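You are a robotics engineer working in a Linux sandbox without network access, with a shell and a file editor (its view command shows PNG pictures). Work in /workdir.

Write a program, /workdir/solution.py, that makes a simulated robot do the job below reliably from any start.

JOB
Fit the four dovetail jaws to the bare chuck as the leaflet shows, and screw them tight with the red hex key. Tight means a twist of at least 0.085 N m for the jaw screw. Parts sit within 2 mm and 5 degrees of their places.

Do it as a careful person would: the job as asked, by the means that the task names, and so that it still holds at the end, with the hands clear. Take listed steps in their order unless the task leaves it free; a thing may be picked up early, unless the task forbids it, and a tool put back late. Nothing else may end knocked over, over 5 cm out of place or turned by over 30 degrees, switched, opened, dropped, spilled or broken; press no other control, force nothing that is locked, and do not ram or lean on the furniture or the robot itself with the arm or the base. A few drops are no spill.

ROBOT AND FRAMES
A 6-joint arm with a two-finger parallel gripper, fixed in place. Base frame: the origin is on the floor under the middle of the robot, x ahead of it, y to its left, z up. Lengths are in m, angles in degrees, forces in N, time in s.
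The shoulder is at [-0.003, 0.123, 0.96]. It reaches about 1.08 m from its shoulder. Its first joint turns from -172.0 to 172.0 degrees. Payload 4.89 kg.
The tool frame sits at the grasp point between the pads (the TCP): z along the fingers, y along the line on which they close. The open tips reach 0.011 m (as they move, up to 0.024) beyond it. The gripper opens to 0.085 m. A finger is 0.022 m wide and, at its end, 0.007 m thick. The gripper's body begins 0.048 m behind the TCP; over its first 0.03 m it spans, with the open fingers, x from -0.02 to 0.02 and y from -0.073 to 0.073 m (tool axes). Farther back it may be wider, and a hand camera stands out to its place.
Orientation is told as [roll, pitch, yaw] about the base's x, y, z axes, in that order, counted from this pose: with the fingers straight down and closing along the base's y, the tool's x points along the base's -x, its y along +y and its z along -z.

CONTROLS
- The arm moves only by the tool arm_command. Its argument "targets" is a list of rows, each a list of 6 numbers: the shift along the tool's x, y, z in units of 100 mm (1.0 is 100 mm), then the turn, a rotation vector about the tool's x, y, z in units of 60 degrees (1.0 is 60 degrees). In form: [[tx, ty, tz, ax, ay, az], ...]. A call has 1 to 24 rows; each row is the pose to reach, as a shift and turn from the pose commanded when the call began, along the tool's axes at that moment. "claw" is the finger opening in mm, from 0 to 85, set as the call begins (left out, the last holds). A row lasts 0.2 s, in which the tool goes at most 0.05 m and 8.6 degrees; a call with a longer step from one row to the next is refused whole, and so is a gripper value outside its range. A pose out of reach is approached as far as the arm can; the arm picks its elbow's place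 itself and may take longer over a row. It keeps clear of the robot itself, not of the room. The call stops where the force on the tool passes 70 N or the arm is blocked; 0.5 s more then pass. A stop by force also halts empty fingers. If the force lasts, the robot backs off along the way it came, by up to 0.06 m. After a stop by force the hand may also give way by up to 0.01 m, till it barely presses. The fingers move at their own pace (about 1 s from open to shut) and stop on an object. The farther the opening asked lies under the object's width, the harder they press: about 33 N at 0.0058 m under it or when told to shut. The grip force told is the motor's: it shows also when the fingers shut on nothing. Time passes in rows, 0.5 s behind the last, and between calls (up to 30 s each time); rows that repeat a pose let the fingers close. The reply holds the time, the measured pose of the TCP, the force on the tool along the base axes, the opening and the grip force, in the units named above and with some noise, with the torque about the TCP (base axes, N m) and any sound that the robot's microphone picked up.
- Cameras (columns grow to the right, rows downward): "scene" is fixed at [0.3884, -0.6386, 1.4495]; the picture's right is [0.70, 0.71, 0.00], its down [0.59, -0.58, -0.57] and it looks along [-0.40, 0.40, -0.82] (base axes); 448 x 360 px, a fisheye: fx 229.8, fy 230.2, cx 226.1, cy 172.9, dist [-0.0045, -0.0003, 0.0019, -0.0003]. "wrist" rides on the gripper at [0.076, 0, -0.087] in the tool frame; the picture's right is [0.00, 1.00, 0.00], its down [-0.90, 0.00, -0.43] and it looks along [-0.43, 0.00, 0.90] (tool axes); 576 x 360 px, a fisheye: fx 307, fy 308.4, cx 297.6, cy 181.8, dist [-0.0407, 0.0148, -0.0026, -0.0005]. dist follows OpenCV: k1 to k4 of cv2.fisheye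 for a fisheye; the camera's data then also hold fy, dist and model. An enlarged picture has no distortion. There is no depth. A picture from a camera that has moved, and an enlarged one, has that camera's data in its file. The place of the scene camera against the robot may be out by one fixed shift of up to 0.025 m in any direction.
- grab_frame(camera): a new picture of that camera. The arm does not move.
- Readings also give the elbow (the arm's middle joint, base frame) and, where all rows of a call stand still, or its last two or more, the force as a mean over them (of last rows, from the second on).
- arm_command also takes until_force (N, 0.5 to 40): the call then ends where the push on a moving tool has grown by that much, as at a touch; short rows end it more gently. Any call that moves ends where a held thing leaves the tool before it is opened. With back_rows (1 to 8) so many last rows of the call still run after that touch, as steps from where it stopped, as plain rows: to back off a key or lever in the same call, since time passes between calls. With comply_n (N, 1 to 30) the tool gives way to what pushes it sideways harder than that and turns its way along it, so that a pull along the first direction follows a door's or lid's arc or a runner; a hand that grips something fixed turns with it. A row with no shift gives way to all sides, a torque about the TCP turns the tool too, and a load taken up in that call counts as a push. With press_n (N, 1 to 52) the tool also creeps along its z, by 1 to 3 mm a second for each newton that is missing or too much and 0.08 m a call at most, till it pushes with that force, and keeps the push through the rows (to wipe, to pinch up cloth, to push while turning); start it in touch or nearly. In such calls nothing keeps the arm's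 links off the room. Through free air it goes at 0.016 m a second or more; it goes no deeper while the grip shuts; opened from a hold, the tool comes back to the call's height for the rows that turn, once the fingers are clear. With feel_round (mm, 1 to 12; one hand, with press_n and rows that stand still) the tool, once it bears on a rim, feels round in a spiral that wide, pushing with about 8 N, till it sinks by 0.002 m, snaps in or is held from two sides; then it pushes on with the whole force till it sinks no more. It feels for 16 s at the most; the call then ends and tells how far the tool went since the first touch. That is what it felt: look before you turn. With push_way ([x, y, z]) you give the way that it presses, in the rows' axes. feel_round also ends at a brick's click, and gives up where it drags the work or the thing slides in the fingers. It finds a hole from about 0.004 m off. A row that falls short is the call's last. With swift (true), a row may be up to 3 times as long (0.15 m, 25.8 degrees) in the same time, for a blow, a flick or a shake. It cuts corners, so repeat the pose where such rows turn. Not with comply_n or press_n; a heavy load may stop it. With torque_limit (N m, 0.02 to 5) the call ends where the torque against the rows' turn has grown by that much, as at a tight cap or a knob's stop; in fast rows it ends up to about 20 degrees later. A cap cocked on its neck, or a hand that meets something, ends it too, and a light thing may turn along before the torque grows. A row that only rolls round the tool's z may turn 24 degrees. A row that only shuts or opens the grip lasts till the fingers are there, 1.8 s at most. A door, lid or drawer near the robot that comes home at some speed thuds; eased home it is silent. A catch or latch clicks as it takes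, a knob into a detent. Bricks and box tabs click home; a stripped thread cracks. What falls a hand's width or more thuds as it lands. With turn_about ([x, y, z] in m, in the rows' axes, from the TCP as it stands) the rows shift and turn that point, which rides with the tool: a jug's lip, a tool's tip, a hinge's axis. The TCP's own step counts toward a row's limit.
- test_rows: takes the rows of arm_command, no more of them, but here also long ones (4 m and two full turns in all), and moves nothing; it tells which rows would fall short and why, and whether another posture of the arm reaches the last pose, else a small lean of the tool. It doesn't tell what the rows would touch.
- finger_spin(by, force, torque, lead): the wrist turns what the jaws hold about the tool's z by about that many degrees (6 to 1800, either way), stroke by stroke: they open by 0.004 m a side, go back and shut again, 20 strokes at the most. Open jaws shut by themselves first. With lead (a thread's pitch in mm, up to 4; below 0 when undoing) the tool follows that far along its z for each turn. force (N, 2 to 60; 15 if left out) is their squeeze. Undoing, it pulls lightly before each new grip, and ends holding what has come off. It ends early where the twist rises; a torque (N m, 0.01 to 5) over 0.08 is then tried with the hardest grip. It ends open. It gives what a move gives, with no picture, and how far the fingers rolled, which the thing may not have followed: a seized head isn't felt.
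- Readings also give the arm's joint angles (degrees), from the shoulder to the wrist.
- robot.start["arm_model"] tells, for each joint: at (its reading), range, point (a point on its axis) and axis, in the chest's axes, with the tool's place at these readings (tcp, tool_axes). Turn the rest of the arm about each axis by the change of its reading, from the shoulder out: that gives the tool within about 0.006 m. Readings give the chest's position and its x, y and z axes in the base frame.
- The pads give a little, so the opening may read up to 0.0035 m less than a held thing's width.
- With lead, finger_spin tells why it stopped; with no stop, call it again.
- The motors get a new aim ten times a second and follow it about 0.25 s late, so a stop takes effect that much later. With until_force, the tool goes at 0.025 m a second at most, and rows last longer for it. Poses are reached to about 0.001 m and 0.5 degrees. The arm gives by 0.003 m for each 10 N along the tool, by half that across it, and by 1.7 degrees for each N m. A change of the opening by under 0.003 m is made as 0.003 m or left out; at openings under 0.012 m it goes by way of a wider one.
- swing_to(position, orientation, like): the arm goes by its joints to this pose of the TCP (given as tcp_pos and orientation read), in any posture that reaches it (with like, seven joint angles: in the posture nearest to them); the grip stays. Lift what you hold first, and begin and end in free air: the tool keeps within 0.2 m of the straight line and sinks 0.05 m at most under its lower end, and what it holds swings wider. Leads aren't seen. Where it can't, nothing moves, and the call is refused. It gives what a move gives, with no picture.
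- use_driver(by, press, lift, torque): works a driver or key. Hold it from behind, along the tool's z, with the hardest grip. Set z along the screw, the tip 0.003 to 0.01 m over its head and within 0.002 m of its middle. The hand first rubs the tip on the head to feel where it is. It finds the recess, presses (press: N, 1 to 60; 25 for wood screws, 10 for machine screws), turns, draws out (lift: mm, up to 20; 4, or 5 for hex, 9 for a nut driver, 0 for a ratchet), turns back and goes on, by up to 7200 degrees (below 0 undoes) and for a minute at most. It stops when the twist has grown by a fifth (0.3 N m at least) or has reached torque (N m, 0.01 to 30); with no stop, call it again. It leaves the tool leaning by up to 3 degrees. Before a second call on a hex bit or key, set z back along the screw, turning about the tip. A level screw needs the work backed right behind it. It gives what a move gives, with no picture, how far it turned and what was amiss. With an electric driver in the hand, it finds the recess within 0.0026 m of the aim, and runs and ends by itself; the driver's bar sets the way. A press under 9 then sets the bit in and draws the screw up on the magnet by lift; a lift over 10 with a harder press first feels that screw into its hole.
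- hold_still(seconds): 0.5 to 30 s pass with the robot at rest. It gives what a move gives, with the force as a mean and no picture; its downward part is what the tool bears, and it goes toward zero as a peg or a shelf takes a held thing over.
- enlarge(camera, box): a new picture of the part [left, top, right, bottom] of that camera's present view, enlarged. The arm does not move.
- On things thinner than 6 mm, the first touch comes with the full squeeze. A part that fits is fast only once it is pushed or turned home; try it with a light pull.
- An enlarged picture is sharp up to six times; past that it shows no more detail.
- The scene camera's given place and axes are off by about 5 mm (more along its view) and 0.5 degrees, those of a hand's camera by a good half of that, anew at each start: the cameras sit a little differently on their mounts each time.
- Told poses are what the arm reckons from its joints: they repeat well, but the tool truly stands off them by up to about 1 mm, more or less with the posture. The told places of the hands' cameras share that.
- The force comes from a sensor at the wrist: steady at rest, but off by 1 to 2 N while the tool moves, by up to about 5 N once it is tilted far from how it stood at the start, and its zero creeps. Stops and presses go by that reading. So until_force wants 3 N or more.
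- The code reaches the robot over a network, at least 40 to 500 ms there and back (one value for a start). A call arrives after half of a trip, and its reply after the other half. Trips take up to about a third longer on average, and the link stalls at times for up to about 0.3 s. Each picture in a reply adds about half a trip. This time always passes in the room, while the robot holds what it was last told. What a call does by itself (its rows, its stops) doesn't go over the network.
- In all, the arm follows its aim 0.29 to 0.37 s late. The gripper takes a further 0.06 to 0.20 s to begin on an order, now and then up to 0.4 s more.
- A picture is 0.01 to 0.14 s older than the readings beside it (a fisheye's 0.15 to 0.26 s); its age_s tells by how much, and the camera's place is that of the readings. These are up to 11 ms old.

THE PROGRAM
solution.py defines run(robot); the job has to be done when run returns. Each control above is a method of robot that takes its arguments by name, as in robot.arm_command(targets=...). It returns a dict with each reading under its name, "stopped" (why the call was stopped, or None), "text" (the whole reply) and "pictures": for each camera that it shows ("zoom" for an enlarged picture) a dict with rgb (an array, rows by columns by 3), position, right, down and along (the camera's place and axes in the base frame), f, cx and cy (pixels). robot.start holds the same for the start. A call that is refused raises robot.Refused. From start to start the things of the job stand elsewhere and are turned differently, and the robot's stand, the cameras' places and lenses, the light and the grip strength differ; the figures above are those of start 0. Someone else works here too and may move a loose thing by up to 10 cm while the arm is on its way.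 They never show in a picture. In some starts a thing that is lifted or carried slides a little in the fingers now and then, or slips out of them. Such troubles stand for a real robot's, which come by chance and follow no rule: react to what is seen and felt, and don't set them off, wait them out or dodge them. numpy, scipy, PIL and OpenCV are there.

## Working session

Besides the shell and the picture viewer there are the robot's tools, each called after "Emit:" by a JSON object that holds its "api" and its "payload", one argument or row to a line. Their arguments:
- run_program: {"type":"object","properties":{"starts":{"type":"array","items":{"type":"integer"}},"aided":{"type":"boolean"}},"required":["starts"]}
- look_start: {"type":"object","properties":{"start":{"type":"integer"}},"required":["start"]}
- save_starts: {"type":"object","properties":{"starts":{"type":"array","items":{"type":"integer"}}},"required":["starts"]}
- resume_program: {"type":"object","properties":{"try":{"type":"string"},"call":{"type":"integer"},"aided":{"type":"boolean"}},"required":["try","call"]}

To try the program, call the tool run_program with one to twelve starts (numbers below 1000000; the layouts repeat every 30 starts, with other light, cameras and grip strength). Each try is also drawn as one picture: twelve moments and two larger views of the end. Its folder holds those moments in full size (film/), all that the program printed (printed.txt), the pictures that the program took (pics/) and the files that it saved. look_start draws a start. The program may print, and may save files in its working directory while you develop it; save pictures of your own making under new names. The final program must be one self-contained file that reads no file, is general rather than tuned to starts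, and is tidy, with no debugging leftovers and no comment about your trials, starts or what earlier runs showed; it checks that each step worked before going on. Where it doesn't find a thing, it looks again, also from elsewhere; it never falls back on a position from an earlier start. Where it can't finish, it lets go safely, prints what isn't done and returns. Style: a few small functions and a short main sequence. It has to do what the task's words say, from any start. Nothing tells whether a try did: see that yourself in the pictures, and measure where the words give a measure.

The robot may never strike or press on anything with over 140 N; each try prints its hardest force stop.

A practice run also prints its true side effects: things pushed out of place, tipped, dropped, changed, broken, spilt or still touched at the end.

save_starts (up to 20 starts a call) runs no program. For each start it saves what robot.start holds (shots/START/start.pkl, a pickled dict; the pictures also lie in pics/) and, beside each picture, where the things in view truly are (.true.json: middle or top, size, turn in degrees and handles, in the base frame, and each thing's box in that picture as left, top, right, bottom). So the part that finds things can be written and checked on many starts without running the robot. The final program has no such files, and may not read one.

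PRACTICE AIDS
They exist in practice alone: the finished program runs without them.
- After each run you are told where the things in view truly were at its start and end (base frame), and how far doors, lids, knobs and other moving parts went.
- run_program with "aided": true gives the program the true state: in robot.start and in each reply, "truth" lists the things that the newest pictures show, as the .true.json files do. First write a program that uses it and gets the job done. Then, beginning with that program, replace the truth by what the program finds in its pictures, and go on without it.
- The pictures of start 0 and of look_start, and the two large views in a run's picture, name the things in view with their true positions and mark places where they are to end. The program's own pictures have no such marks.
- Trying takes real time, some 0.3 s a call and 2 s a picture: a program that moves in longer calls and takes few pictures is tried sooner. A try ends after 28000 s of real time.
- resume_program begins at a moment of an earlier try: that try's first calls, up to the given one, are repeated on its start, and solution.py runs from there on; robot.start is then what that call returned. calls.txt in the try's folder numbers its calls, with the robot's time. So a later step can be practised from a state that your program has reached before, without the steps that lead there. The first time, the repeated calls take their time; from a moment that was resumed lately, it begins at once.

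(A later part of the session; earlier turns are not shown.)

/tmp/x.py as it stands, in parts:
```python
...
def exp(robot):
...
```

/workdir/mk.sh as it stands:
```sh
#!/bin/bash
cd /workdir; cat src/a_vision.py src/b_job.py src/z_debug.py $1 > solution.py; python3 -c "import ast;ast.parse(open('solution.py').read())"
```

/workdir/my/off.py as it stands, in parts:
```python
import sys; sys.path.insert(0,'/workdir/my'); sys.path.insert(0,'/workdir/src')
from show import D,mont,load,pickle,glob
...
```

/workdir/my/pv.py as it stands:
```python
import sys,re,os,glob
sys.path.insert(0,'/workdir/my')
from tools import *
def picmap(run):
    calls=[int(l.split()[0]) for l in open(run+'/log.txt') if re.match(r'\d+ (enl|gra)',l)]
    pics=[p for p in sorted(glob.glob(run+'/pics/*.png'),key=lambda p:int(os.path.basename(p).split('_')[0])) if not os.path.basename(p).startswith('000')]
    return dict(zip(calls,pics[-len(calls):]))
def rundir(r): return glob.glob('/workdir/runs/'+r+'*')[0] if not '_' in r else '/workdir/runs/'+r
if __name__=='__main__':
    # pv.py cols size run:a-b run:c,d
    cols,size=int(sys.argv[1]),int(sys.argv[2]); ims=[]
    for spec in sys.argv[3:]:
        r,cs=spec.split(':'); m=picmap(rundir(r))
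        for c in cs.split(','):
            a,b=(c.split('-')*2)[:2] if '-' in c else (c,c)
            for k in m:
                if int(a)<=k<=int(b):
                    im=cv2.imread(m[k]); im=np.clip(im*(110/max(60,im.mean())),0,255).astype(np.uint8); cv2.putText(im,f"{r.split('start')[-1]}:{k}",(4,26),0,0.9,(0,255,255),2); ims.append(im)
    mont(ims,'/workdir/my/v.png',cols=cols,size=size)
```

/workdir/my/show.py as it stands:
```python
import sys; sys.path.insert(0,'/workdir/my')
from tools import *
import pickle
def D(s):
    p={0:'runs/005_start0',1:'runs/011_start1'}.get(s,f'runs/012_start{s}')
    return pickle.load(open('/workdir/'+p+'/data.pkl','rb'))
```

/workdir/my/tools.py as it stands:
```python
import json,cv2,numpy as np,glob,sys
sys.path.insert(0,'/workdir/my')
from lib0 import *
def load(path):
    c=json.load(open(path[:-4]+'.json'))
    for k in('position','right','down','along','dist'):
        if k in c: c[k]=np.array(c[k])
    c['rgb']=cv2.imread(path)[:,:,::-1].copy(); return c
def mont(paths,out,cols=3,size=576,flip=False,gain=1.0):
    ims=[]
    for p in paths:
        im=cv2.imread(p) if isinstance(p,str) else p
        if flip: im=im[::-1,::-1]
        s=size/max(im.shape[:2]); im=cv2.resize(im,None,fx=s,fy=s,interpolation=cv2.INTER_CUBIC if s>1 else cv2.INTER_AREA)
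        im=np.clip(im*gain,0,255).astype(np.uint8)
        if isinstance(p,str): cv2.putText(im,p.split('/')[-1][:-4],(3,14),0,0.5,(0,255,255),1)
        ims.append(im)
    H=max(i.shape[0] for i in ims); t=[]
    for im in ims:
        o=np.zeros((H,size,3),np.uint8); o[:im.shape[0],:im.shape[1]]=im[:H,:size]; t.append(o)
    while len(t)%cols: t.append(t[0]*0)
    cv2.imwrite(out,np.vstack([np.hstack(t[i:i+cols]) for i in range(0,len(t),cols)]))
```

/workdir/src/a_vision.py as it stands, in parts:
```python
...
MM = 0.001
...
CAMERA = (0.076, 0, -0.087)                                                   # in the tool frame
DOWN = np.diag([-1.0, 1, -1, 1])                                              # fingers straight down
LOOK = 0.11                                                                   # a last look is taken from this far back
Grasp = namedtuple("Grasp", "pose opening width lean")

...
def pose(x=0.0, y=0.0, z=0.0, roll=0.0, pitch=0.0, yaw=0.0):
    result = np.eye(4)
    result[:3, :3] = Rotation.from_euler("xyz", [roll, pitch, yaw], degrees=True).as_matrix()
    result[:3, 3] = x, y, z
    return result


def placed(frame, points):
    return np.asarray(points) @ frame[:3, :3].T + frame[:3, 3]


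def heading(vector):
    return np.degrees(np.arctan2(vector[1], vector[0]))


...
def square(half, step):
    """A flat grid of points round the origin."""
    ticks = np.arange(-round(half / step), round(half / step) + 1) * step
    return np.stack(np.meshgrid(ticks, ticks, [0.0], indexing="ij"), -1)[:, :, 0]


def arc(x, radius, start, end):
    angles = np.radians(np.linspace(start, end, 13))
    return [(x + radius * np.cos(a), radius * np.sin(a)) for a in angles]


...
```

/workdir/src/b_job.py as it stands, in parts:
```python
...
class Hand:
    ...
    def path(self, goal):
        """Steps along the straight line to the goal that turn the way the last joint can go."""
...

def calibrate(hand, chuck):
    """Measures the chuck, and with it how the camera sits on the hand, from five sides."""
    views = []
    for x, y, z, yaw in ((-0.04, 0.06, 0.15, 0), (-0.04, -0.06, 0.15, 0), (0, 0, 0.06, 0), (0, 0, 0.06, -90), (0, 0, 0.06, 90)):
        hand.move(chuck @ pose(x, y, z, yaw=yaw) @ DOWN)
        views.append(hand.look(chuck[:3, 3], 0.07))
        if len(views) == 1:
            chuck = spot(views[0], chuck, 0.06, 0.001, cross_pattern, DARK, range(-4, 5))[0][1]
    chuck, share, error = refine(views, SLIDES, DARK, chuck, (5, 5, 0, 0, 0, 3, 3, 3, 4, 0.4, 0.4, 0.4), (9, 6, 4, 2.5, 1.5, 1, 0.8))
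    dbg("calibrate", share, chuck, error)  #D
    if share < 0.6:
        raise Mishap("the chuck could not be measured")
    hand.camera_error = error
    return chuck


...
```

View /workdir/my/v.png

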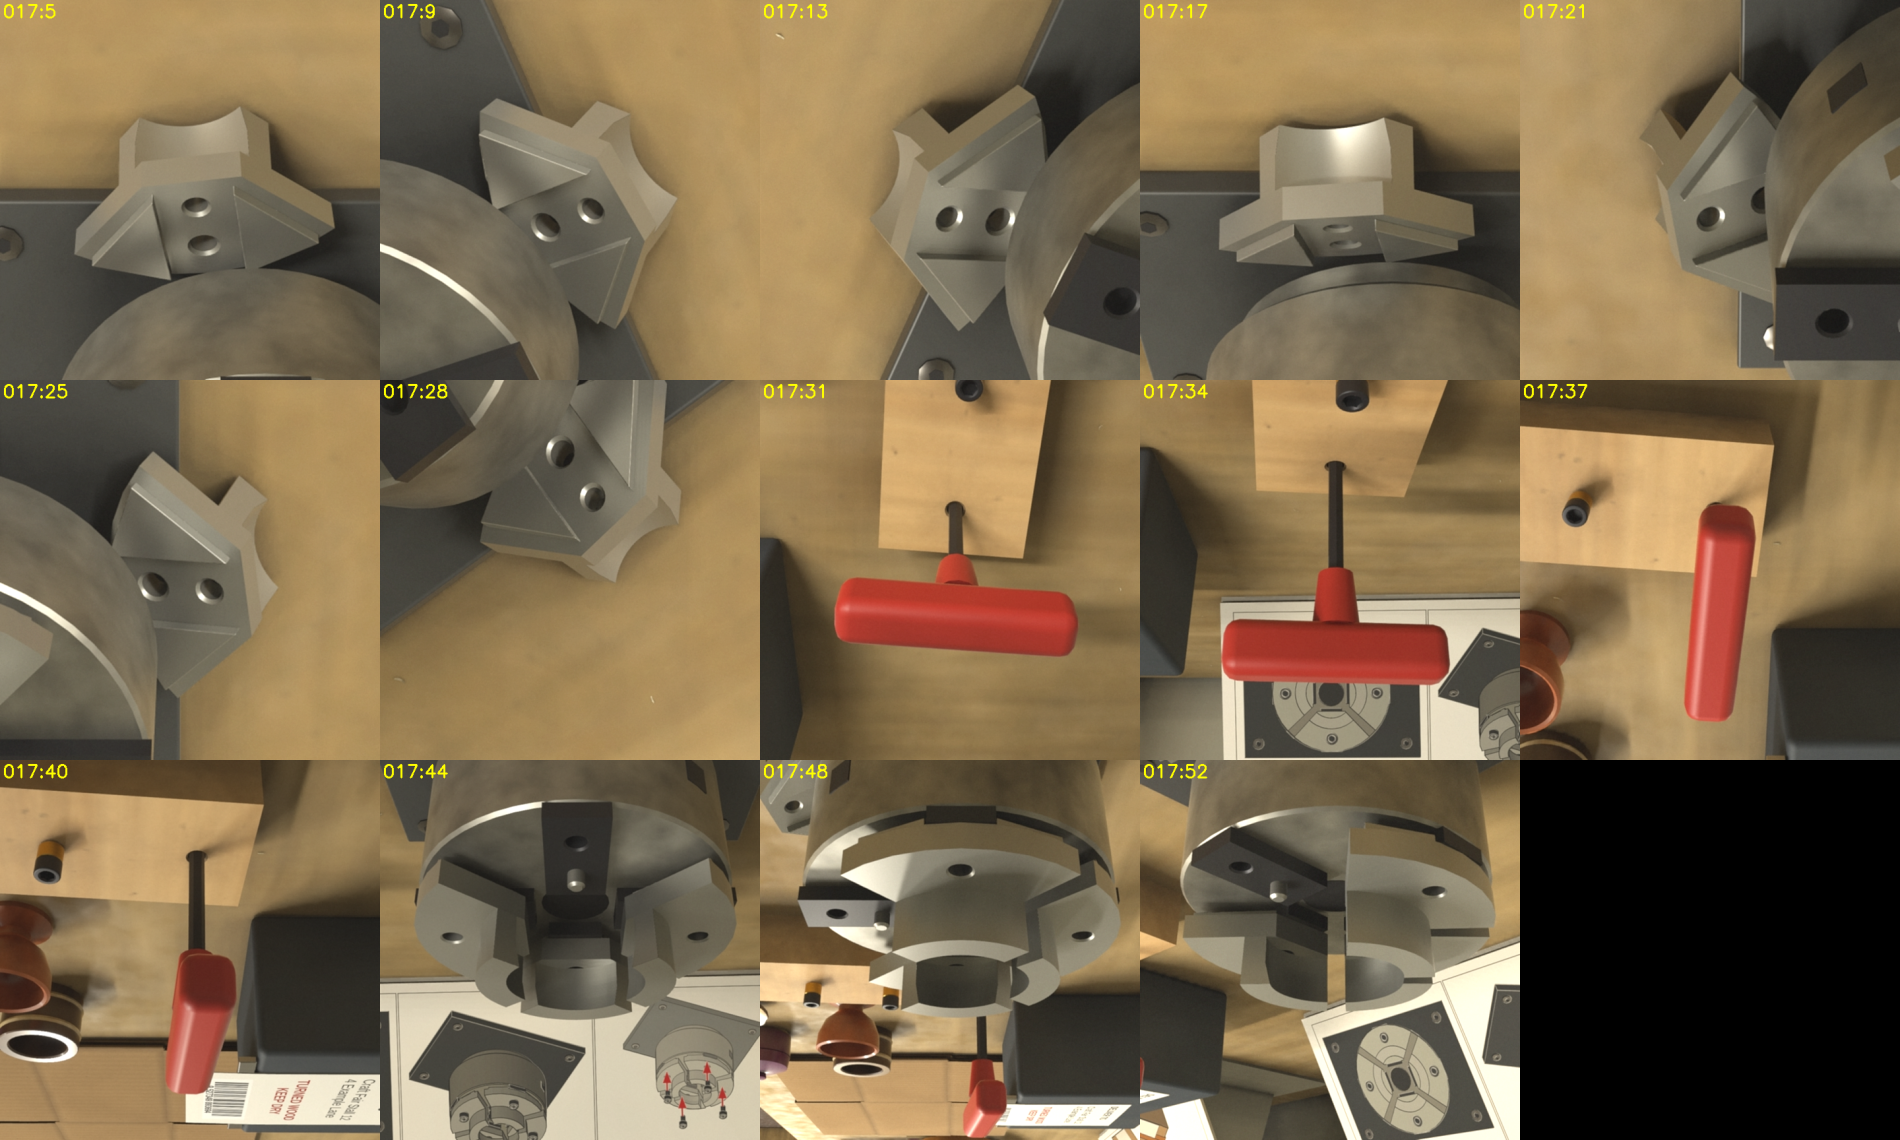

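```bash
cd /workdir; cp -r src src_v2; python3 - <<'EOF'
v=open('src/a_vision.py').read()
a=v.index('def arc(x, radius'); 
v=v[:a]+'''# ---------------------------------------------------------------- shapes

class Solid:
    """A shape made of lofts, each a row of convex rings of corners (mm). It keeps its triangles
    and points along its edges, with each edge's direction and the normals of its two faces."""

    def __init__(self, *lofts, spacing=1.5):
        triangles, samples = [], []
        for loft in lofts:
            corners = np.reshape(loft, (-1, 3)) * MM
            rings = np.arange(len(corners)).reshape(len(loft), -1)
            walls = [[a[i - 1], a[i], b[i], b[i - 1]] for a, b in zip(rings, rings[1:]) for i in range(len(a))]
            normals = {}
            for face in [rings[0][::-1], rings[-1], *walls]:
                normal = unit(np.cross(corners[face], np.roll(corners[face], -1, 0)).sum(0))
                normals.update({edge: normal for edge in zip(face, np.roll(face, -1))})
                triangles += [corners[[face[0], *pair]] for pair in zip(face[1:], face[2:])]
            for a, b in (edge for edge in normals if edge[0] < edge[1]):
                way = corners[b] - corners[a]
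                count = max(1, round(norm(way) / MM / spacing))
                samples += [(corners[a] + way * (i + 0.5) / count, unit(way), normals[a, b], normals[b, a]) for i in range(count)]
        self.triangles, self.samples = np.array(triangles), np.array(samples)
        self.corners = np.unique(self.triangles.reshape(-1, 3), axis=0)
        self.middle = (self.corners.min(0) + self.corners.max(0)) / 2

    def edges(self, eye, creases):
        """The edge points in sight from the eye, their directions, and the way across them and outward."""
        points, ways, left, right = np.moveaxis(self.samples, 1, 0)
        facing = np.sign(np.sum(left * (eye - points), 1))
        shown = (facing * np.sum(right * (eye - points), 1) < 0) | creases & (np.sum(left * right, 1) < 0.7)
        points, ways = points[shown], (ways * facing[:, None])[shown]
        weights = (points - eye) @ inv(self.triangles - eye + 1e-9 * np.eye(3))
        shown = ~((weights > 1e-6).all(2) & (weights.sum(2) > 1.002)).any(0) & (norm(np.cross(ways, unit(eye - points)), axis=1) > 0.3)
        return points[shown], ways[shown], unit(np.cross(ways, eye - points))[shown]

    def shadow(self, place, sight, step, size):
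        """Its silhouette on a square grid in the plane z = 0, seen along that line of sight."""
        points = placed(place, self.triangles)
        flat = (points - points[..., 2:] * sight / sight[2])[..., 1::-1] / step + size // 2
        picture = np.zeros((size, size), np.uint8)
        for triangle in np.int32(flat * 16):
            cv2.fillConvexPoly(picture, triangle, 1, shift=4)
        return picture


def ring(radius, z, x=0.0, angles=range(0, 360, 20)):
    return [(x + radius * np.cos(a), radius * np.sin(a), z) for a in np.radians(angles)]


def prism(corners, bottom, top):
    return [[(x, y, z) for x, y, *_ in corners] for z in (bottom, top)]


def jaw_solid(cx=3, R=47.1, A=43, ro=27.4, rof=27.4, ri=18.2, rif=21, rc=18, fx=22, fa=40.5, fR=46.5, h=3.1, ftop=11, top=27):
    SPAN = np.linspace(-A, A, 9)
    return Solid(
        prism(ring(R, 0, cx, SPAN) + ring(rc, 0, cx, (A, -A)), 3, ftop),
        *(prism([(fx, 9.4 * side), *ring(fR, 0, cx, np.linspace(11.7, fa, 4) * side)], 0, 3) for side in (1, -1)),
        np.swapaxes([ring(radius, z, cx, SPAN) for radius, z in ((rif, ftop), (rof, ftop), (ro, top), (ri, top))], 0, 1),
        [ring(h, ftop + .05, 39, range(0, 360, 30))], *([ring(3.7, 2.95, x, range(0, 360, 30))] for x in (25, 39)))


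def key_solid(L=36, W=8, r=4, n0=7, n1=5, nz=-38, s=2.89):
    def section(x, inset):
        return [(x, *((W - r) * np.sign(p[:2]) + p[:2] * (r - inset)) - (0, 8)) for p in
                np.array(ring(1, 0, 0, [q + a for q in range(0, 360, 90) for a in (1, 30, 60, 89)]))]
    bends = [(L - r + r * np.sin(a), r - r * np.cos(a)) for a in np.radians((0, 30, 60, 85))]
    return Solid([section(-x, inset) for x, inset in bends[::-1]] + [section(x, inset) for x, inset in bends],
                 [ring(n1, nz), ring(n0, -16)], prism(ring(s, 0, 0, range(30, 390, 60)), -106, nz))


# A jaw's origin lies under it, on the axis of the chuck that it is fitted to; x points outward.
# The origins of the chuck, a screw and the key lie in the middle of their tops.
SLIDES = Solid(*(placed(pose(yaw=yaw), loft) for yaw in (0, 90, 180, 270) for loft in (
    prism([(13, -9), (46, -9), (46, 9), (13, 9)], -5, 0), [ring(2.7, 0.05, 39, range(0, 360, 45))])), [ring(11, -5)], spacing=3)
JAW = jaw_solid()
SCREW = Solid([ring(radius, z) for radius, z in ((2.4, -18), (2.95, -17.3), (2.95, -6), (4.85, -6), (4.85, -0.6), (4.3, 0))], spacing=1)
KEY = key_solid()


# ---------------------------------------------------------------- seeing

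# Weights on the logarithms of red, green and blue.
DARK, GREY, RED = np.array([-0.33, -0.34, -0.33]), np.array([-1.0, 0, 1]), np.array([1.0, -1, 0])


class View:
    """A picture of the wrist camera; error is how the camera truly sits on its mount."""

    def __init__(self, picture, tool, opening, error):
        self.lens, self.tool, self.opening = picture, tool, opening
        self.image = np.log(cv2.GaussianBlur(picture["rgb"].astype(np.float32), (0, 0), 0.8) + 10)
        self.told = np.eye(4)
        self.told[:3] = np.array([picture[key] for key in ("right", "down", "along", "position")]).T
        self.pose = self.mounted(error)

    def mounted(self, error):
        mount = self.tool @ pose(*CAMERA)
        return mount @ error @ inv(mount) @ self.told

    def unhidden(self, points):
        """Which of these points lie in the picture and not behind the hand."""
        u, v = pixels(self.lens, placed(inv(self.pose), points))
        height, width = self.image.shape[:2]
        x, y, z = np.moveaxis(placed(inv(self.tool), points) - CAMERA, -1, 0) / MM
        x, z = np.maximum(-x, 1e-3), np.maximum(z, 1e-3)
        tips = np.interp(self.opening, (20, 40, 85), (113, 111, 100))
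        enters, leaves = 63 / x, np.minimum(np.minimum(88 / x, tips / z), 1)
        hidden = (enters < leaves) & (abs(y) * leaves > self.opening / 2 + 0.6) | (z < 0.8 * x)
        return (u > 0) & (u < width - 1) & (v > 0) & (v < height - 1) & ~hidden

    def colours(self, points):
        """Log colours at a 2-D array of points."""
        u, v = pixels(self.lens, placed(inv(self.pose), points))
        return cv2.remap(self.image, np.float32(u), np.float32(v), cv2.INTER_LINEAR, None, cv2.BORDER_REPLICATE)


def pixels(lens, points):
    x, y, z = np.moveaxis(points, -1, 0)
    scale = 1 / np.maximum(z, 1e-6)
    if lens.get("model") == "fisheye":
        radius = np.hypot(x, y) + 1e-9
        angle = np.arctan2(radius, z)
        scale = angle * np.polyval([*lens["dist"][::-1], 1], angle ** 2) / radius
    return lens["cx"] + lens["f"] * x * scale, lens["cy"] + lens.get("fy", lens["f"]) * y * scale


def spot(view, frame, half, step, solid, colour, places, margin=0.01, count=1):
    """Slides a solid's silhouettes, in each of these places, over the frame's plane.
    Gives the best matches as (correlation, pose)."""
    grid, sight = square(half, step), -placed(inv(frame), view.pose[:3, 3])
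    image, seen = np.float32(view.colours(placed(frame, grid)) @ colour), np.float32(view.unhidden(placed(frame, grid)))
    size, scores = 2 * round((np.ptp(solid.corners, axis=0).max() * 0.7 + margin) / step) + 1, []
    for place in places:
        inside = solid.shadow(place, sight, step, size)
        mask = np.float32(cv2.distanceTransform(1 - inside, cv2.DIST_L2, 3) * step < margin)
        mask /= mask.sum()
        share = np.sum(mask * inside)
        mean, power, cover, match = (cv2.filter2D(layer, -1, np.float32(kernel)) for layer, kernel in (
            (image, mask), (image ** 2, mask), (seen, mask), (image, mask * (inside - share) / np.sqrt(share - share ** 2))))
        scores.append(match / np.sqrt(abs(power - mean ** 2) + 0.06 ** 2) * (cover > 0.9))
    best, found = np.max(scores, 0), []
    for _ in range(count):
        at = np.unravel_index(best.argmax(), best.shape)
        found.append((best[at], frame @ pose(*grid[at]) @ places[np.argmax([score[at] for score in scores])]))
        best[norm(grid - grid[at], axis=-1) < 0.035] = 0
    return found


def trace(view, thing, solid, colour, reach):
    """Searches across a solid's edges. Gives their points and directions, the camera's rays to the
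    edges found, and how many were looked for. With a colour, only the silhouette counts."""
    points, ways, normals = solid.edges(placed(inv(thing), view.pose[:3, 3]), colour is None)
    across = np.arange(-reach, reach, 0.05 * MM)
    lines = placed(thing, points[:, None] + across[:, None] * normals[:, None])
    slope = gaussian_filter1d(view.colours(lines), 2.5, axis=1, order=1) * 8
    strength = norm(slope @ np.transpose([DARK, 1.5 * GREY, RED]), axis=2) if colour is None else -slope @ colour
    at = (strength * np.exp(-0.5 * (across / reach) ** 2)).argmax(1)
    seen = view.unhidden(placed(thing, points))
    good = seen & (strength.max(1) > 0.04)
    return points[good], ways[good], placed(inv(view.pose), lines[np.arange(len(at)), at][good]), seen.sum()


def refine(views, solid, colour, guess, slack, reaches=(2.5, 1.5, 1, 0.8)):
    """Fits a solid to the pictures. Slack: how far it may be off (x, y, z in mm, then its three angles) and,
    with six more, the camera. Gives the pose, the share of its edges that were found and the camera's error."""
    slack = np.pad(slack, (0, 12 - len(slack))) * np.tile([MM, MM, MM, 1, 1, 1], 2)

    def state(free):
        values = slack.copy()
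        values[slack > 0] *= free
        error = pose(*values[6:])
        for view in views if slack[6] else ():
            view.pose = view.mounted(error)
        return guess @ pose(*solid.middle) @ pose(*values[:6]) @ pose(*-solid.middle), error

    def misses(free):
        thing, result = state(free)[0], []
        for view, (points, ways, rays, _) in zip(views, found):
            camera = inv(thing) @ view.pose
            result.append(np.sum((points - camera[:3, 3]) * unit(np.cross(rays @ camera[:3, :3].T, ways)), 1) / MM)
        return np.concatenate(result)

    free = np.zeros(np.count_nonzero(slack))
    for reach in reaches:
        thing = state(free)[0]
        found = [trace(view, thing, solid, colour, reach * MM) for view in views]
        free = least_squares(lambda f: np.append(reach / 2 * np.arctan(misses(f) * 2 / reach), f), free, xtol=1e-3, ftol=1e-3).x
    thing, error = state(free)
    return Fit(thing, np.sum(abs(misses(free)) < 0.35) / max(10, sum(result[3] for result in found)), error)
'''
v=v.replace('''def heading(vector)''','''def unit(vectors):
    return vectors / norm(vectors, axis=-1, keepdims=True)


def heading(vector)''')
v=v.replace('''Grasp = namedtuple''','''Fit = namedtuple("Fit", "pose share camera_error")
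Grasp = namedtuple''')
open('src/a_vision.py','w').write(v)
EOF
cat > my/o3.py <<'EOF'
import sys; sys.path.insert(0,'/workdir/my'); sys.path.insert(0,'/workdir/src')
from show import D,mont,load,pickle,glob
from a_vision import *
import a_vision
from pv import picmap
import re,time
np.set_printoptions(suppress=True,precision=2,linewidth=200)
def six(t): return np.r_[t[:3,3]*1000,Rotation.from_matrix(t[:3,:3]).as_euler('xyz',degrees=True)]
_c={}
def runview(run,call,err):
    run='/workdir/runs/'+run
    if run not in _c:
        rows=[]
        for l in open(run+'/log.txt'):
            k=re.match(r'(\d+) .* p(\[.*?\]) o(\[.*?\]) .* w([\d.]+) g',l)
            if k: rows.append((int(k[1]),pose(*eval(k[2]),*eval(k[3]))@DOWN,float(k[4])*1000))
        _c[run]=(picmap(run),rows)
    m,rows=_c[run]; _,tool,w=[r for r in rows if r[0]<call][-1]
    return View(load(m[call]),tool,w,err)
def logged(run,tag,call=None):
    out=[]
    for l in open('/workdir/runs/'+run+'/log.txt'):
        if l.startswith('##') and len(l.split())>3 and l.split()[3]==tag and (call is None or int(l.split()[1])==call):
            out.append([int(l.split()[1])]+[pose(*(np.array(v.split(),float)*[MM,MM,MM,1,1,1])) for v in re.findall('<(.*?)>',l)])
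    return out
def cal(run): return logged(run,'calibrate')[0][1:3]
def draw(view,thing,solid,creases=True,gain=None,crop=None,col=(0,255,0),im=None):
    if im is None:
        rgb=view.lens['rgb']; im=np.clip(rgb[:,:,::-1]*(gain or 115/max(60,rgb.mean())),0,255).astype(np.uint8).copy()
    P=placed(thing,solid.edges(placed(inv(thing),view.pose[:3,3]),creases)[0]); ok=view.unhidden(P)
    u,v=pixels(view.lens,placed(inv(view.pose),P))
    for a,b,o in zip(u,v,ok): cv2.circle(im,(int(a*16),int(b*16)),14,col if o else (0,0,255),-1,cv2.LINE_AA,4)
    if crop:
        h=int(max(np.ptp(u),np.ptp(v))*crop); a,b=int((u.max()+u.min())/2),int((v.max()+v.min())/2)
        im=im[max(0,b-h):b+h,max(0,a-h):a+h]
    return im
EOF
cat > my/t9.py <<'EOF'
from o3 import *
ch,err=cal('014_start2'); R='017_start2'
vs=[runview(R,c,err) for c in (5,9,13,17,21,25,28)]
g=pose(.722,.062,.755,yaw=8)@pose(pitch=163)@pose(*-JAW.middle)
best=None
for yaw in (0,180):
  for p in (160,-160):
    g=pose(.722,.062,.755,yaw=yaw)@pose(pitch=p)@pose(*-JAW.middle); t=time.time()
    f=refine(vs,JAW,None,g,(5,5,5,10,10,10),(6,4,3,2,1.5,1,.8)); print(yaw,p,round(f.share,2),six(f.pose@pose(*JAW.middle)),time.time()-t)
    if best is None or f.share>best.share: best=f
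ims=[draw(v,best.pose,JAW,crop=.6) for v in vs[:4]]
ks=[runview(R,c,err) for c in (31,34,37,40)]
f=refine(ks,KEY,None,pose(.7965,-.111,.85,yaw=85),(3,3,3,2,2,3),(4,3,2,1.5,1,.8)); print(f.share,six(f.pose))
ims+=[draw(v,f.pose,KEY,crop=.6) for v in ks]
pickle.dump((best.pose,f.pose),open('poses.pkl','wb'))
mont(ims,'v.png',cols=4,size=460)
EOF
cd my; python3 t9.py
```

```text
0 160 0.17 [723.4   60.06 757.14 178.51  15.72 175.74] 0.6061358451843262
0 -160 0.23 [ 725.77   60.31  753.3  -177.9   -10.43  178.69] 0.853020191192627
180 160 0.54 [ 722.72   61.81  751.91 -177.38   20.11    8.19] 0.6389849185943604
180 -160 0.26 [ 722.86   61.57  752.39 -178.74   -6.45    6.61] 0.8730521202087402
0.6209205020920502 [ 797.33 -111.3   849.07   -0.4    -0.23   85.42]
```

View /workdir/my/v.png

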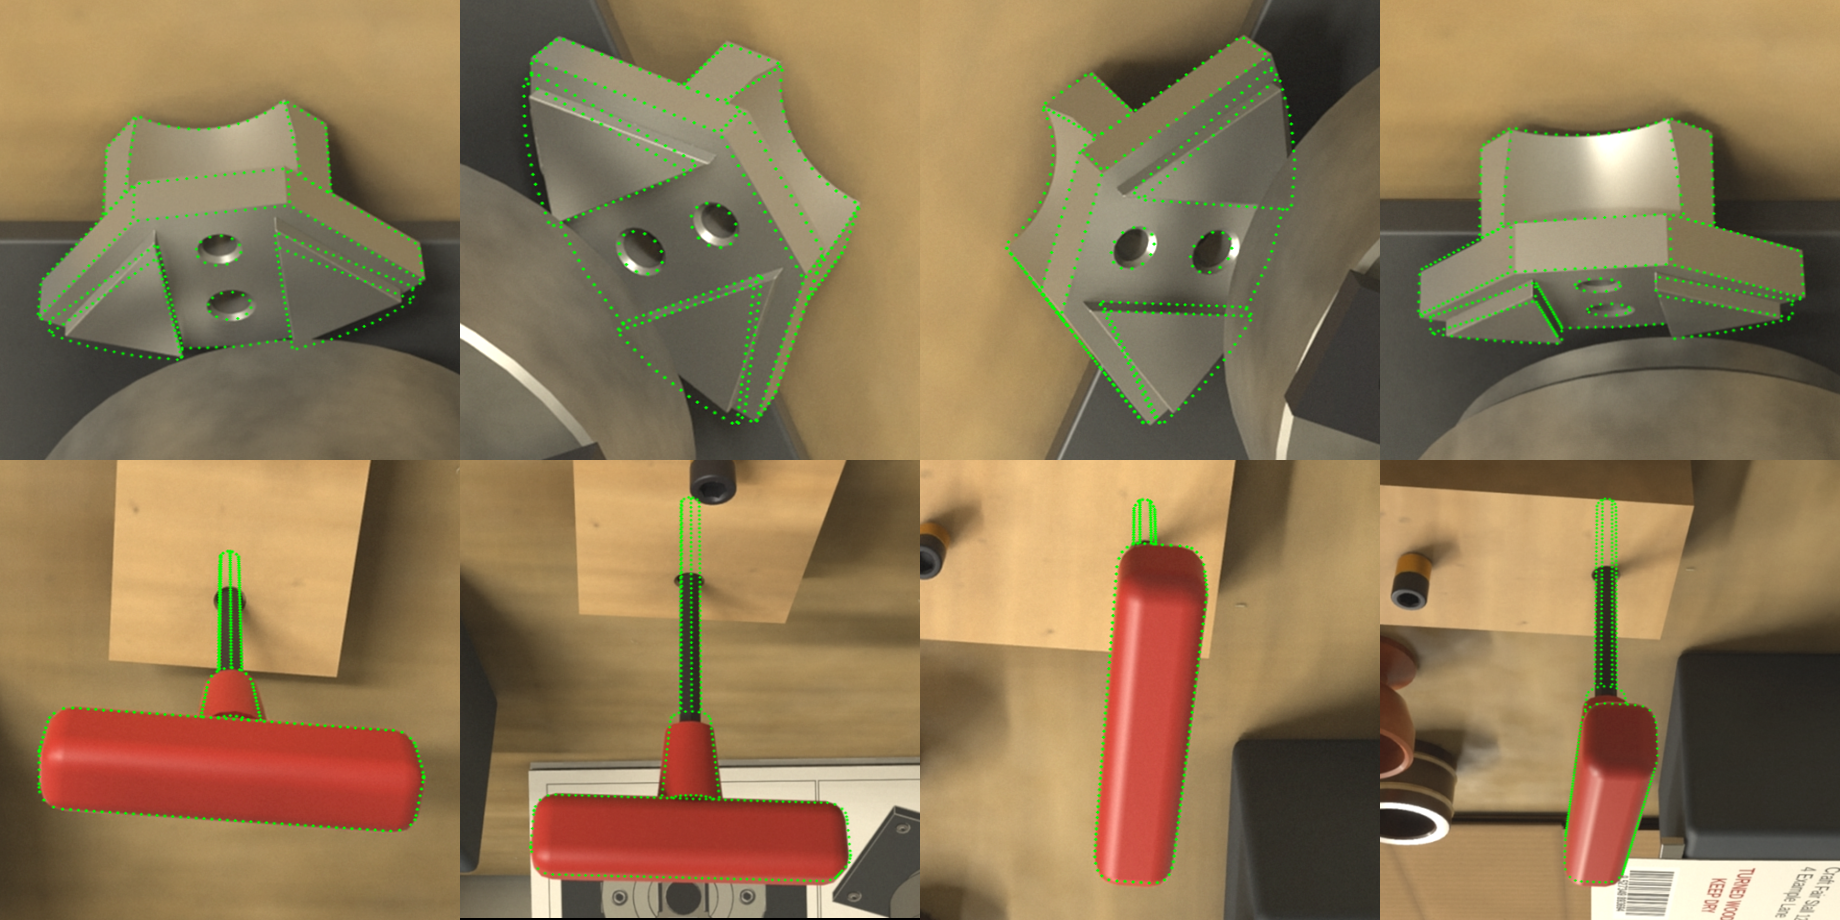

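```bash
cd /workdir; python3 - <<'EOF'
v=open('src/a_vision.py').read()
v=v.replace("fx=22, fa=40.5, fR=46.5,","fx=19, fy=9.5, gx=46, hx=37, hy=28,")
v=v.replace("*(prism([(fx, 9.4 * side), *ring(fR, 0, cx, np.linspace(11.7, fa, 4) * side)], 0, 3) for side in (1, -1)),","*(prism([(fx, fy * side), (gx, fy * side), (hx, hy * side)], 0, 3) for side in (1, -1)),")
open('src/a_vision.py','w').write(v)
EOF
cat > my/t10.py <<'EOF'
from o3 import *
import inspect
from multiprocessing import Pool
ch,err=cal('014_start2'); R='017_start2'
pj,pk=pickle.load(open('poses.pkl','rb'))
sets=[([runview(R,c,err) for c in (5,9,13,17,25,28)],pj,(2,2,2,3,3,3))]
vs=[runview(R,c,err) for c in (44,48,52)]
for y in (-90,90,0): sets.append((vs,ch@pose(z=-.003,yaw=y),(1,1,0,0,0,1)))
for s in (0,5,9,13):
    r=f'014_start{s}'; c2,e2=cal(r)
    L=logged(r,'seated')
    for i,y in enumerate((-90,90,0,180)):
        sets.append(([runview(r,L[i][0],e2),runview(r,L[4+i][0],e2)],c2@pose(z=-.003,yaw=y),(1,1,0,0,0,1)))
ksets=[([runview(R,c,err) for c in (31,34,37,40)],pk,(2,2,2,2,2,2))]
def score(args):
    fn,kw=args; S=globals()[fn](**kw); tot=[]
    for vs,g,sl in (sets if fn=='jaw_solid' else ksets):
        f=refine(vs,S,None,g,sl,(1.2,.8))
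        m=[]
        for v in vs:
            p,w,r,n=trace(v,f.pose,S,None,.8*MM); cam=inv(f.pose)@v.pose
            d=np.sum((p-cam[:3,3])*unit(np.cross(r@cam[:3,:3].T,w)),1)/MM
            m.append(np.exp(-(d/.25)**2).sum()/n)
        tot+=m*(2 if len(vs)>2 else 1)
    return np.mean(tot)
if __name__=='__main__':
  with Pool() as P:
    for fn in ('key_solid','jaw_solid'):
        kw={k:v.default for k,v in inspect.signature(globals()[fn]).parameters.items()}
        for it,steps in enumerate(((-2,-1,-.5,0,.5,1,2),(-.6,-.3,0,.3,.6),(-.15,0,.15))):
            for k in kw:
                sc=P.map(score,[(fn,{**kw,k:kw[k]+d}) for d in steps]); kw[k]=round(kw[k]+steps[int(np.argmax(sc))],2)
            print(fn,round(max(sc),3),kw,flush=True)
EOF
cd my; nproc; time OMP_NUM_THREADS=1 timeout 570 python3 t10.py
```

```text
2
key_solid 0.493 {'L': 35.5, 'W': 8, 'r': 4, 'n0': 8, 'n1': 5, 'nz': -38, 's': 2.89}
key_solid 0.493 {'L': 35.5, 'W': 8, 'r': 4, 'n0': 8, 'n1': 5, 'nz': -38, 's': 2.89}
key_solid 0.505 {'L': 35.65, 'W': 8, 'r': 4.15, 'n0': 8.15, 'n1': 5.15, 'nz': -38.15, 's': 2.74}
jaw_solid 0.528 {'cx': 2.5, 'R': 47.1, 'A': 43, 'ro': 27.4, 'rof': 27.4, 'ri': 18.2, 'rif': 23, 'rc': 17, 'fx': 19.5, 'fy': 9.5, 'gx': 48, 'hx': 38, 'hy': 27.5, 'h': 3.1, 'ftop': 11.5, 'top': 27.5}
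jaw_solid 0.558 {'cx': 2.8, 'R': 47.1, 'A': 43, 'ro': 27.7, 'rof': 27.1, 'ri': 18.2, 'rif': 22.7, 'rc': 17, 'fx': 18.9, 'fy': 9.5, 'gx': 47.7, 'hx': 38, 'hy': 27.5, 'h': 3.4, 'ftop': 11.5, 'top': 27.5}
jaw_solid 0.561 {'cx': 2.65, 'R': 47.1, 'A': 43, 'ro': 27.7, 'rof': 27.1, 'ri': 18.35, 'rif': 22.55, 'rc': 17, 'fx': 18.75, 'fy': 9.5, 'gx': 47.55, 'hx': 38, 'hy': 27.65, 'h': 3.25, 'ftop': 11.5, 'top': 27.5}
real	3m12.175s
user	4m35.747s
sys	0m0.673s
```

```bash
cd /workdir; python3 - <<'EOF'
v=open('src/a_vision.py').read()
a=v.index('def jaw_solid'); b=v.index("# A jaw's origin")
v=v[:a]+'''def handle_loft():
    """A bar of 71 x 16 x 16 mm with rounded edges."""
    corners = np.array(ring(1, 0, 0, [quarter + angle for quarter in range(0, 360, 90) for angle in (1, 30, 60, 89)]))[:, :2]
    return [[(side * (31.5 + 4.1 * np.sin(bend)), y, z - 8) for y, z in 3.9 * np.sign(corners) + 4.1 * np.cos(bend) * corners]
            for side in (-1, 1) for bend in np.radians((0, 30, 60, 85)[::side])]


'''+v[b:]
a=v.index('JAW = jaw_solid()'); b=v.index("SCREW = Solid")
v=v[:a]+'''SPAN = np.linspace(-43, 43, 9)
JAW = Solid(prism(ring(47.1, 0, 2.8, SPAN) + ring(17, 0, 2.8, (43, -43)), 3, 11.5),
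            *(prism([(19, 9.5 * side), (47.6, 9.5 * side), (38, 27.6 * side)], 0, 3) for side in (1, -1)),
            np.swapaxes([ring(radius, z, 2.8, SPAN) for radius, z in ((22.6, 11.5), (27.2, 11.5), (27.6, 27.5), (18.3, 27.5))], 0, 1),
            *([ring(radius, z, x, range(0, 360, 30))] for radius, z, x in ((3.25, 11.55, 39), (3.7, 2.95, 39), (3.7, 2.95, 25))))
'''+v[b:]
v=v.replace("KEY = key_solid()","KEY = Solid(handle_loft(), [ring(5.1, -38), ring(8, -16)], prism(ring(2.8, 0, 0, range(30, 390, 60)), -106, -38))")
open('src/a_vision.py','w').write(v)
EOF
cat > my/t11.py <<'EOF'
from o3 import *
import itertools
ims=[]
L=[('014_start0',271,0),('014_start5',258,0),('014_start7',304,0),('014_start9',293,0),('013_start5',350,0),('013_start5',395,0)]+[('015_start0',c,'014_start0') for c in (15,60,142,157,222,237)]
for R,c,src in L:
    ch,err=cal(src or R); v=runview(R,c,err); t=time.time()
    held=pose(z=-.008)@DOWN
    fits=[refine([v],KEY,None,v.tool@pose(z=z*MM,pitch=p)@held,(3,1,3,.5,3,.5),(3,2,1,.8)) for z in (0,4,8) for p in (-2,2,6)]
    fits.sort(key=lambda f:-f.share); f=fits[0]
    print(R,c,np.array([f.share for f in fits[:4]]),six(inv(v.tool)@f.pose@pose(z=-.008)@DOWN),'tip',placed(inv(v.tool)@f.pose,(0,0,-.106))*1000,round(time.time()-t,1))
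    ims.append(draw(v,f.pose,KEY))
mont(ims,'v.png',cols=6,size=300)
EOF
cd my; python3 t11.py
```

```text
014_start0 271 [0.95 0.95 0.8  0.77] [-0.12  0.91  2.86  0.15 -0.63  0.1 ] tip [ -1.2    0.64 100.85] 0.5
014_start5 258 [0.91 0.88 0.86 0.75] [ 0.37  0.97  0.83  0.41 -0.22  0.16] tip [-0.01  0.27 98.82] 0.5
014_start7 304 [0.9  0.84 0.84 0.83] [-0.51  0.32  8.28  0.48 -1.17  0.13] tip [ -2.5   -0.5  106.26] 0.5
014_start9 293 [0.93 0.92 0.69 0.68] [-2.05 -0.19  3.56 -0.49 -0.37 -0.12] tip [ -2.68   0.66 101.55] 0.5
013_start5 350 [0.93 0.85 0.77 0.75] [-2.02 -1.06  6.22  0.07 -0.14 -0.06] tip [ -2.27  -1.18 104.22] 0.5
013_start5 395 [0.98 0.94 0.91 0.91] [ 1.54  0.87  6.45 -0.11  5.37  0.03] tip [ 10.71   1.07 104.02] 0.5
015_start0 15 [0.92 0.92 0.84 0.64] [ 0.24  0.8   1.24  0.25 -0.81  0.11] tip [-1.14  0.37 99.23] 0.6
015_start0 60 [0.98 0.98 0.79 0.69] [-1.4   0.3  -0.11  0.23  0.38  0.08] tip [-0.74 -0.08 97.89] 0.5
015_start0 142 [0.94 0.86 0.78 0.56] [ 0.51  0.89  3.37  0.43 -1.78  0.16] tip [ -2.53   0.15 101.32] 0.5
015_start0 157 [0.96 0.94 0.88 0.73] [-0.73  0.38  2.56 -0.   -1.48  0.03] tip [ -3.25   0.39 100.53] 0.5
015_start0 222 [0.97 0.96 0.94 0.93] [0.53 0.71 0.41 0.06 1.39 0.06] tip [ 2.9   0.61 98.38] 0.5
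015_start0 237 [0.98 0.97 0.94 0.92] [-0.02  0.34  2.33 -0.29  2.01 -0.06] tip [  3.42   0.83 100.27] 0.5
```

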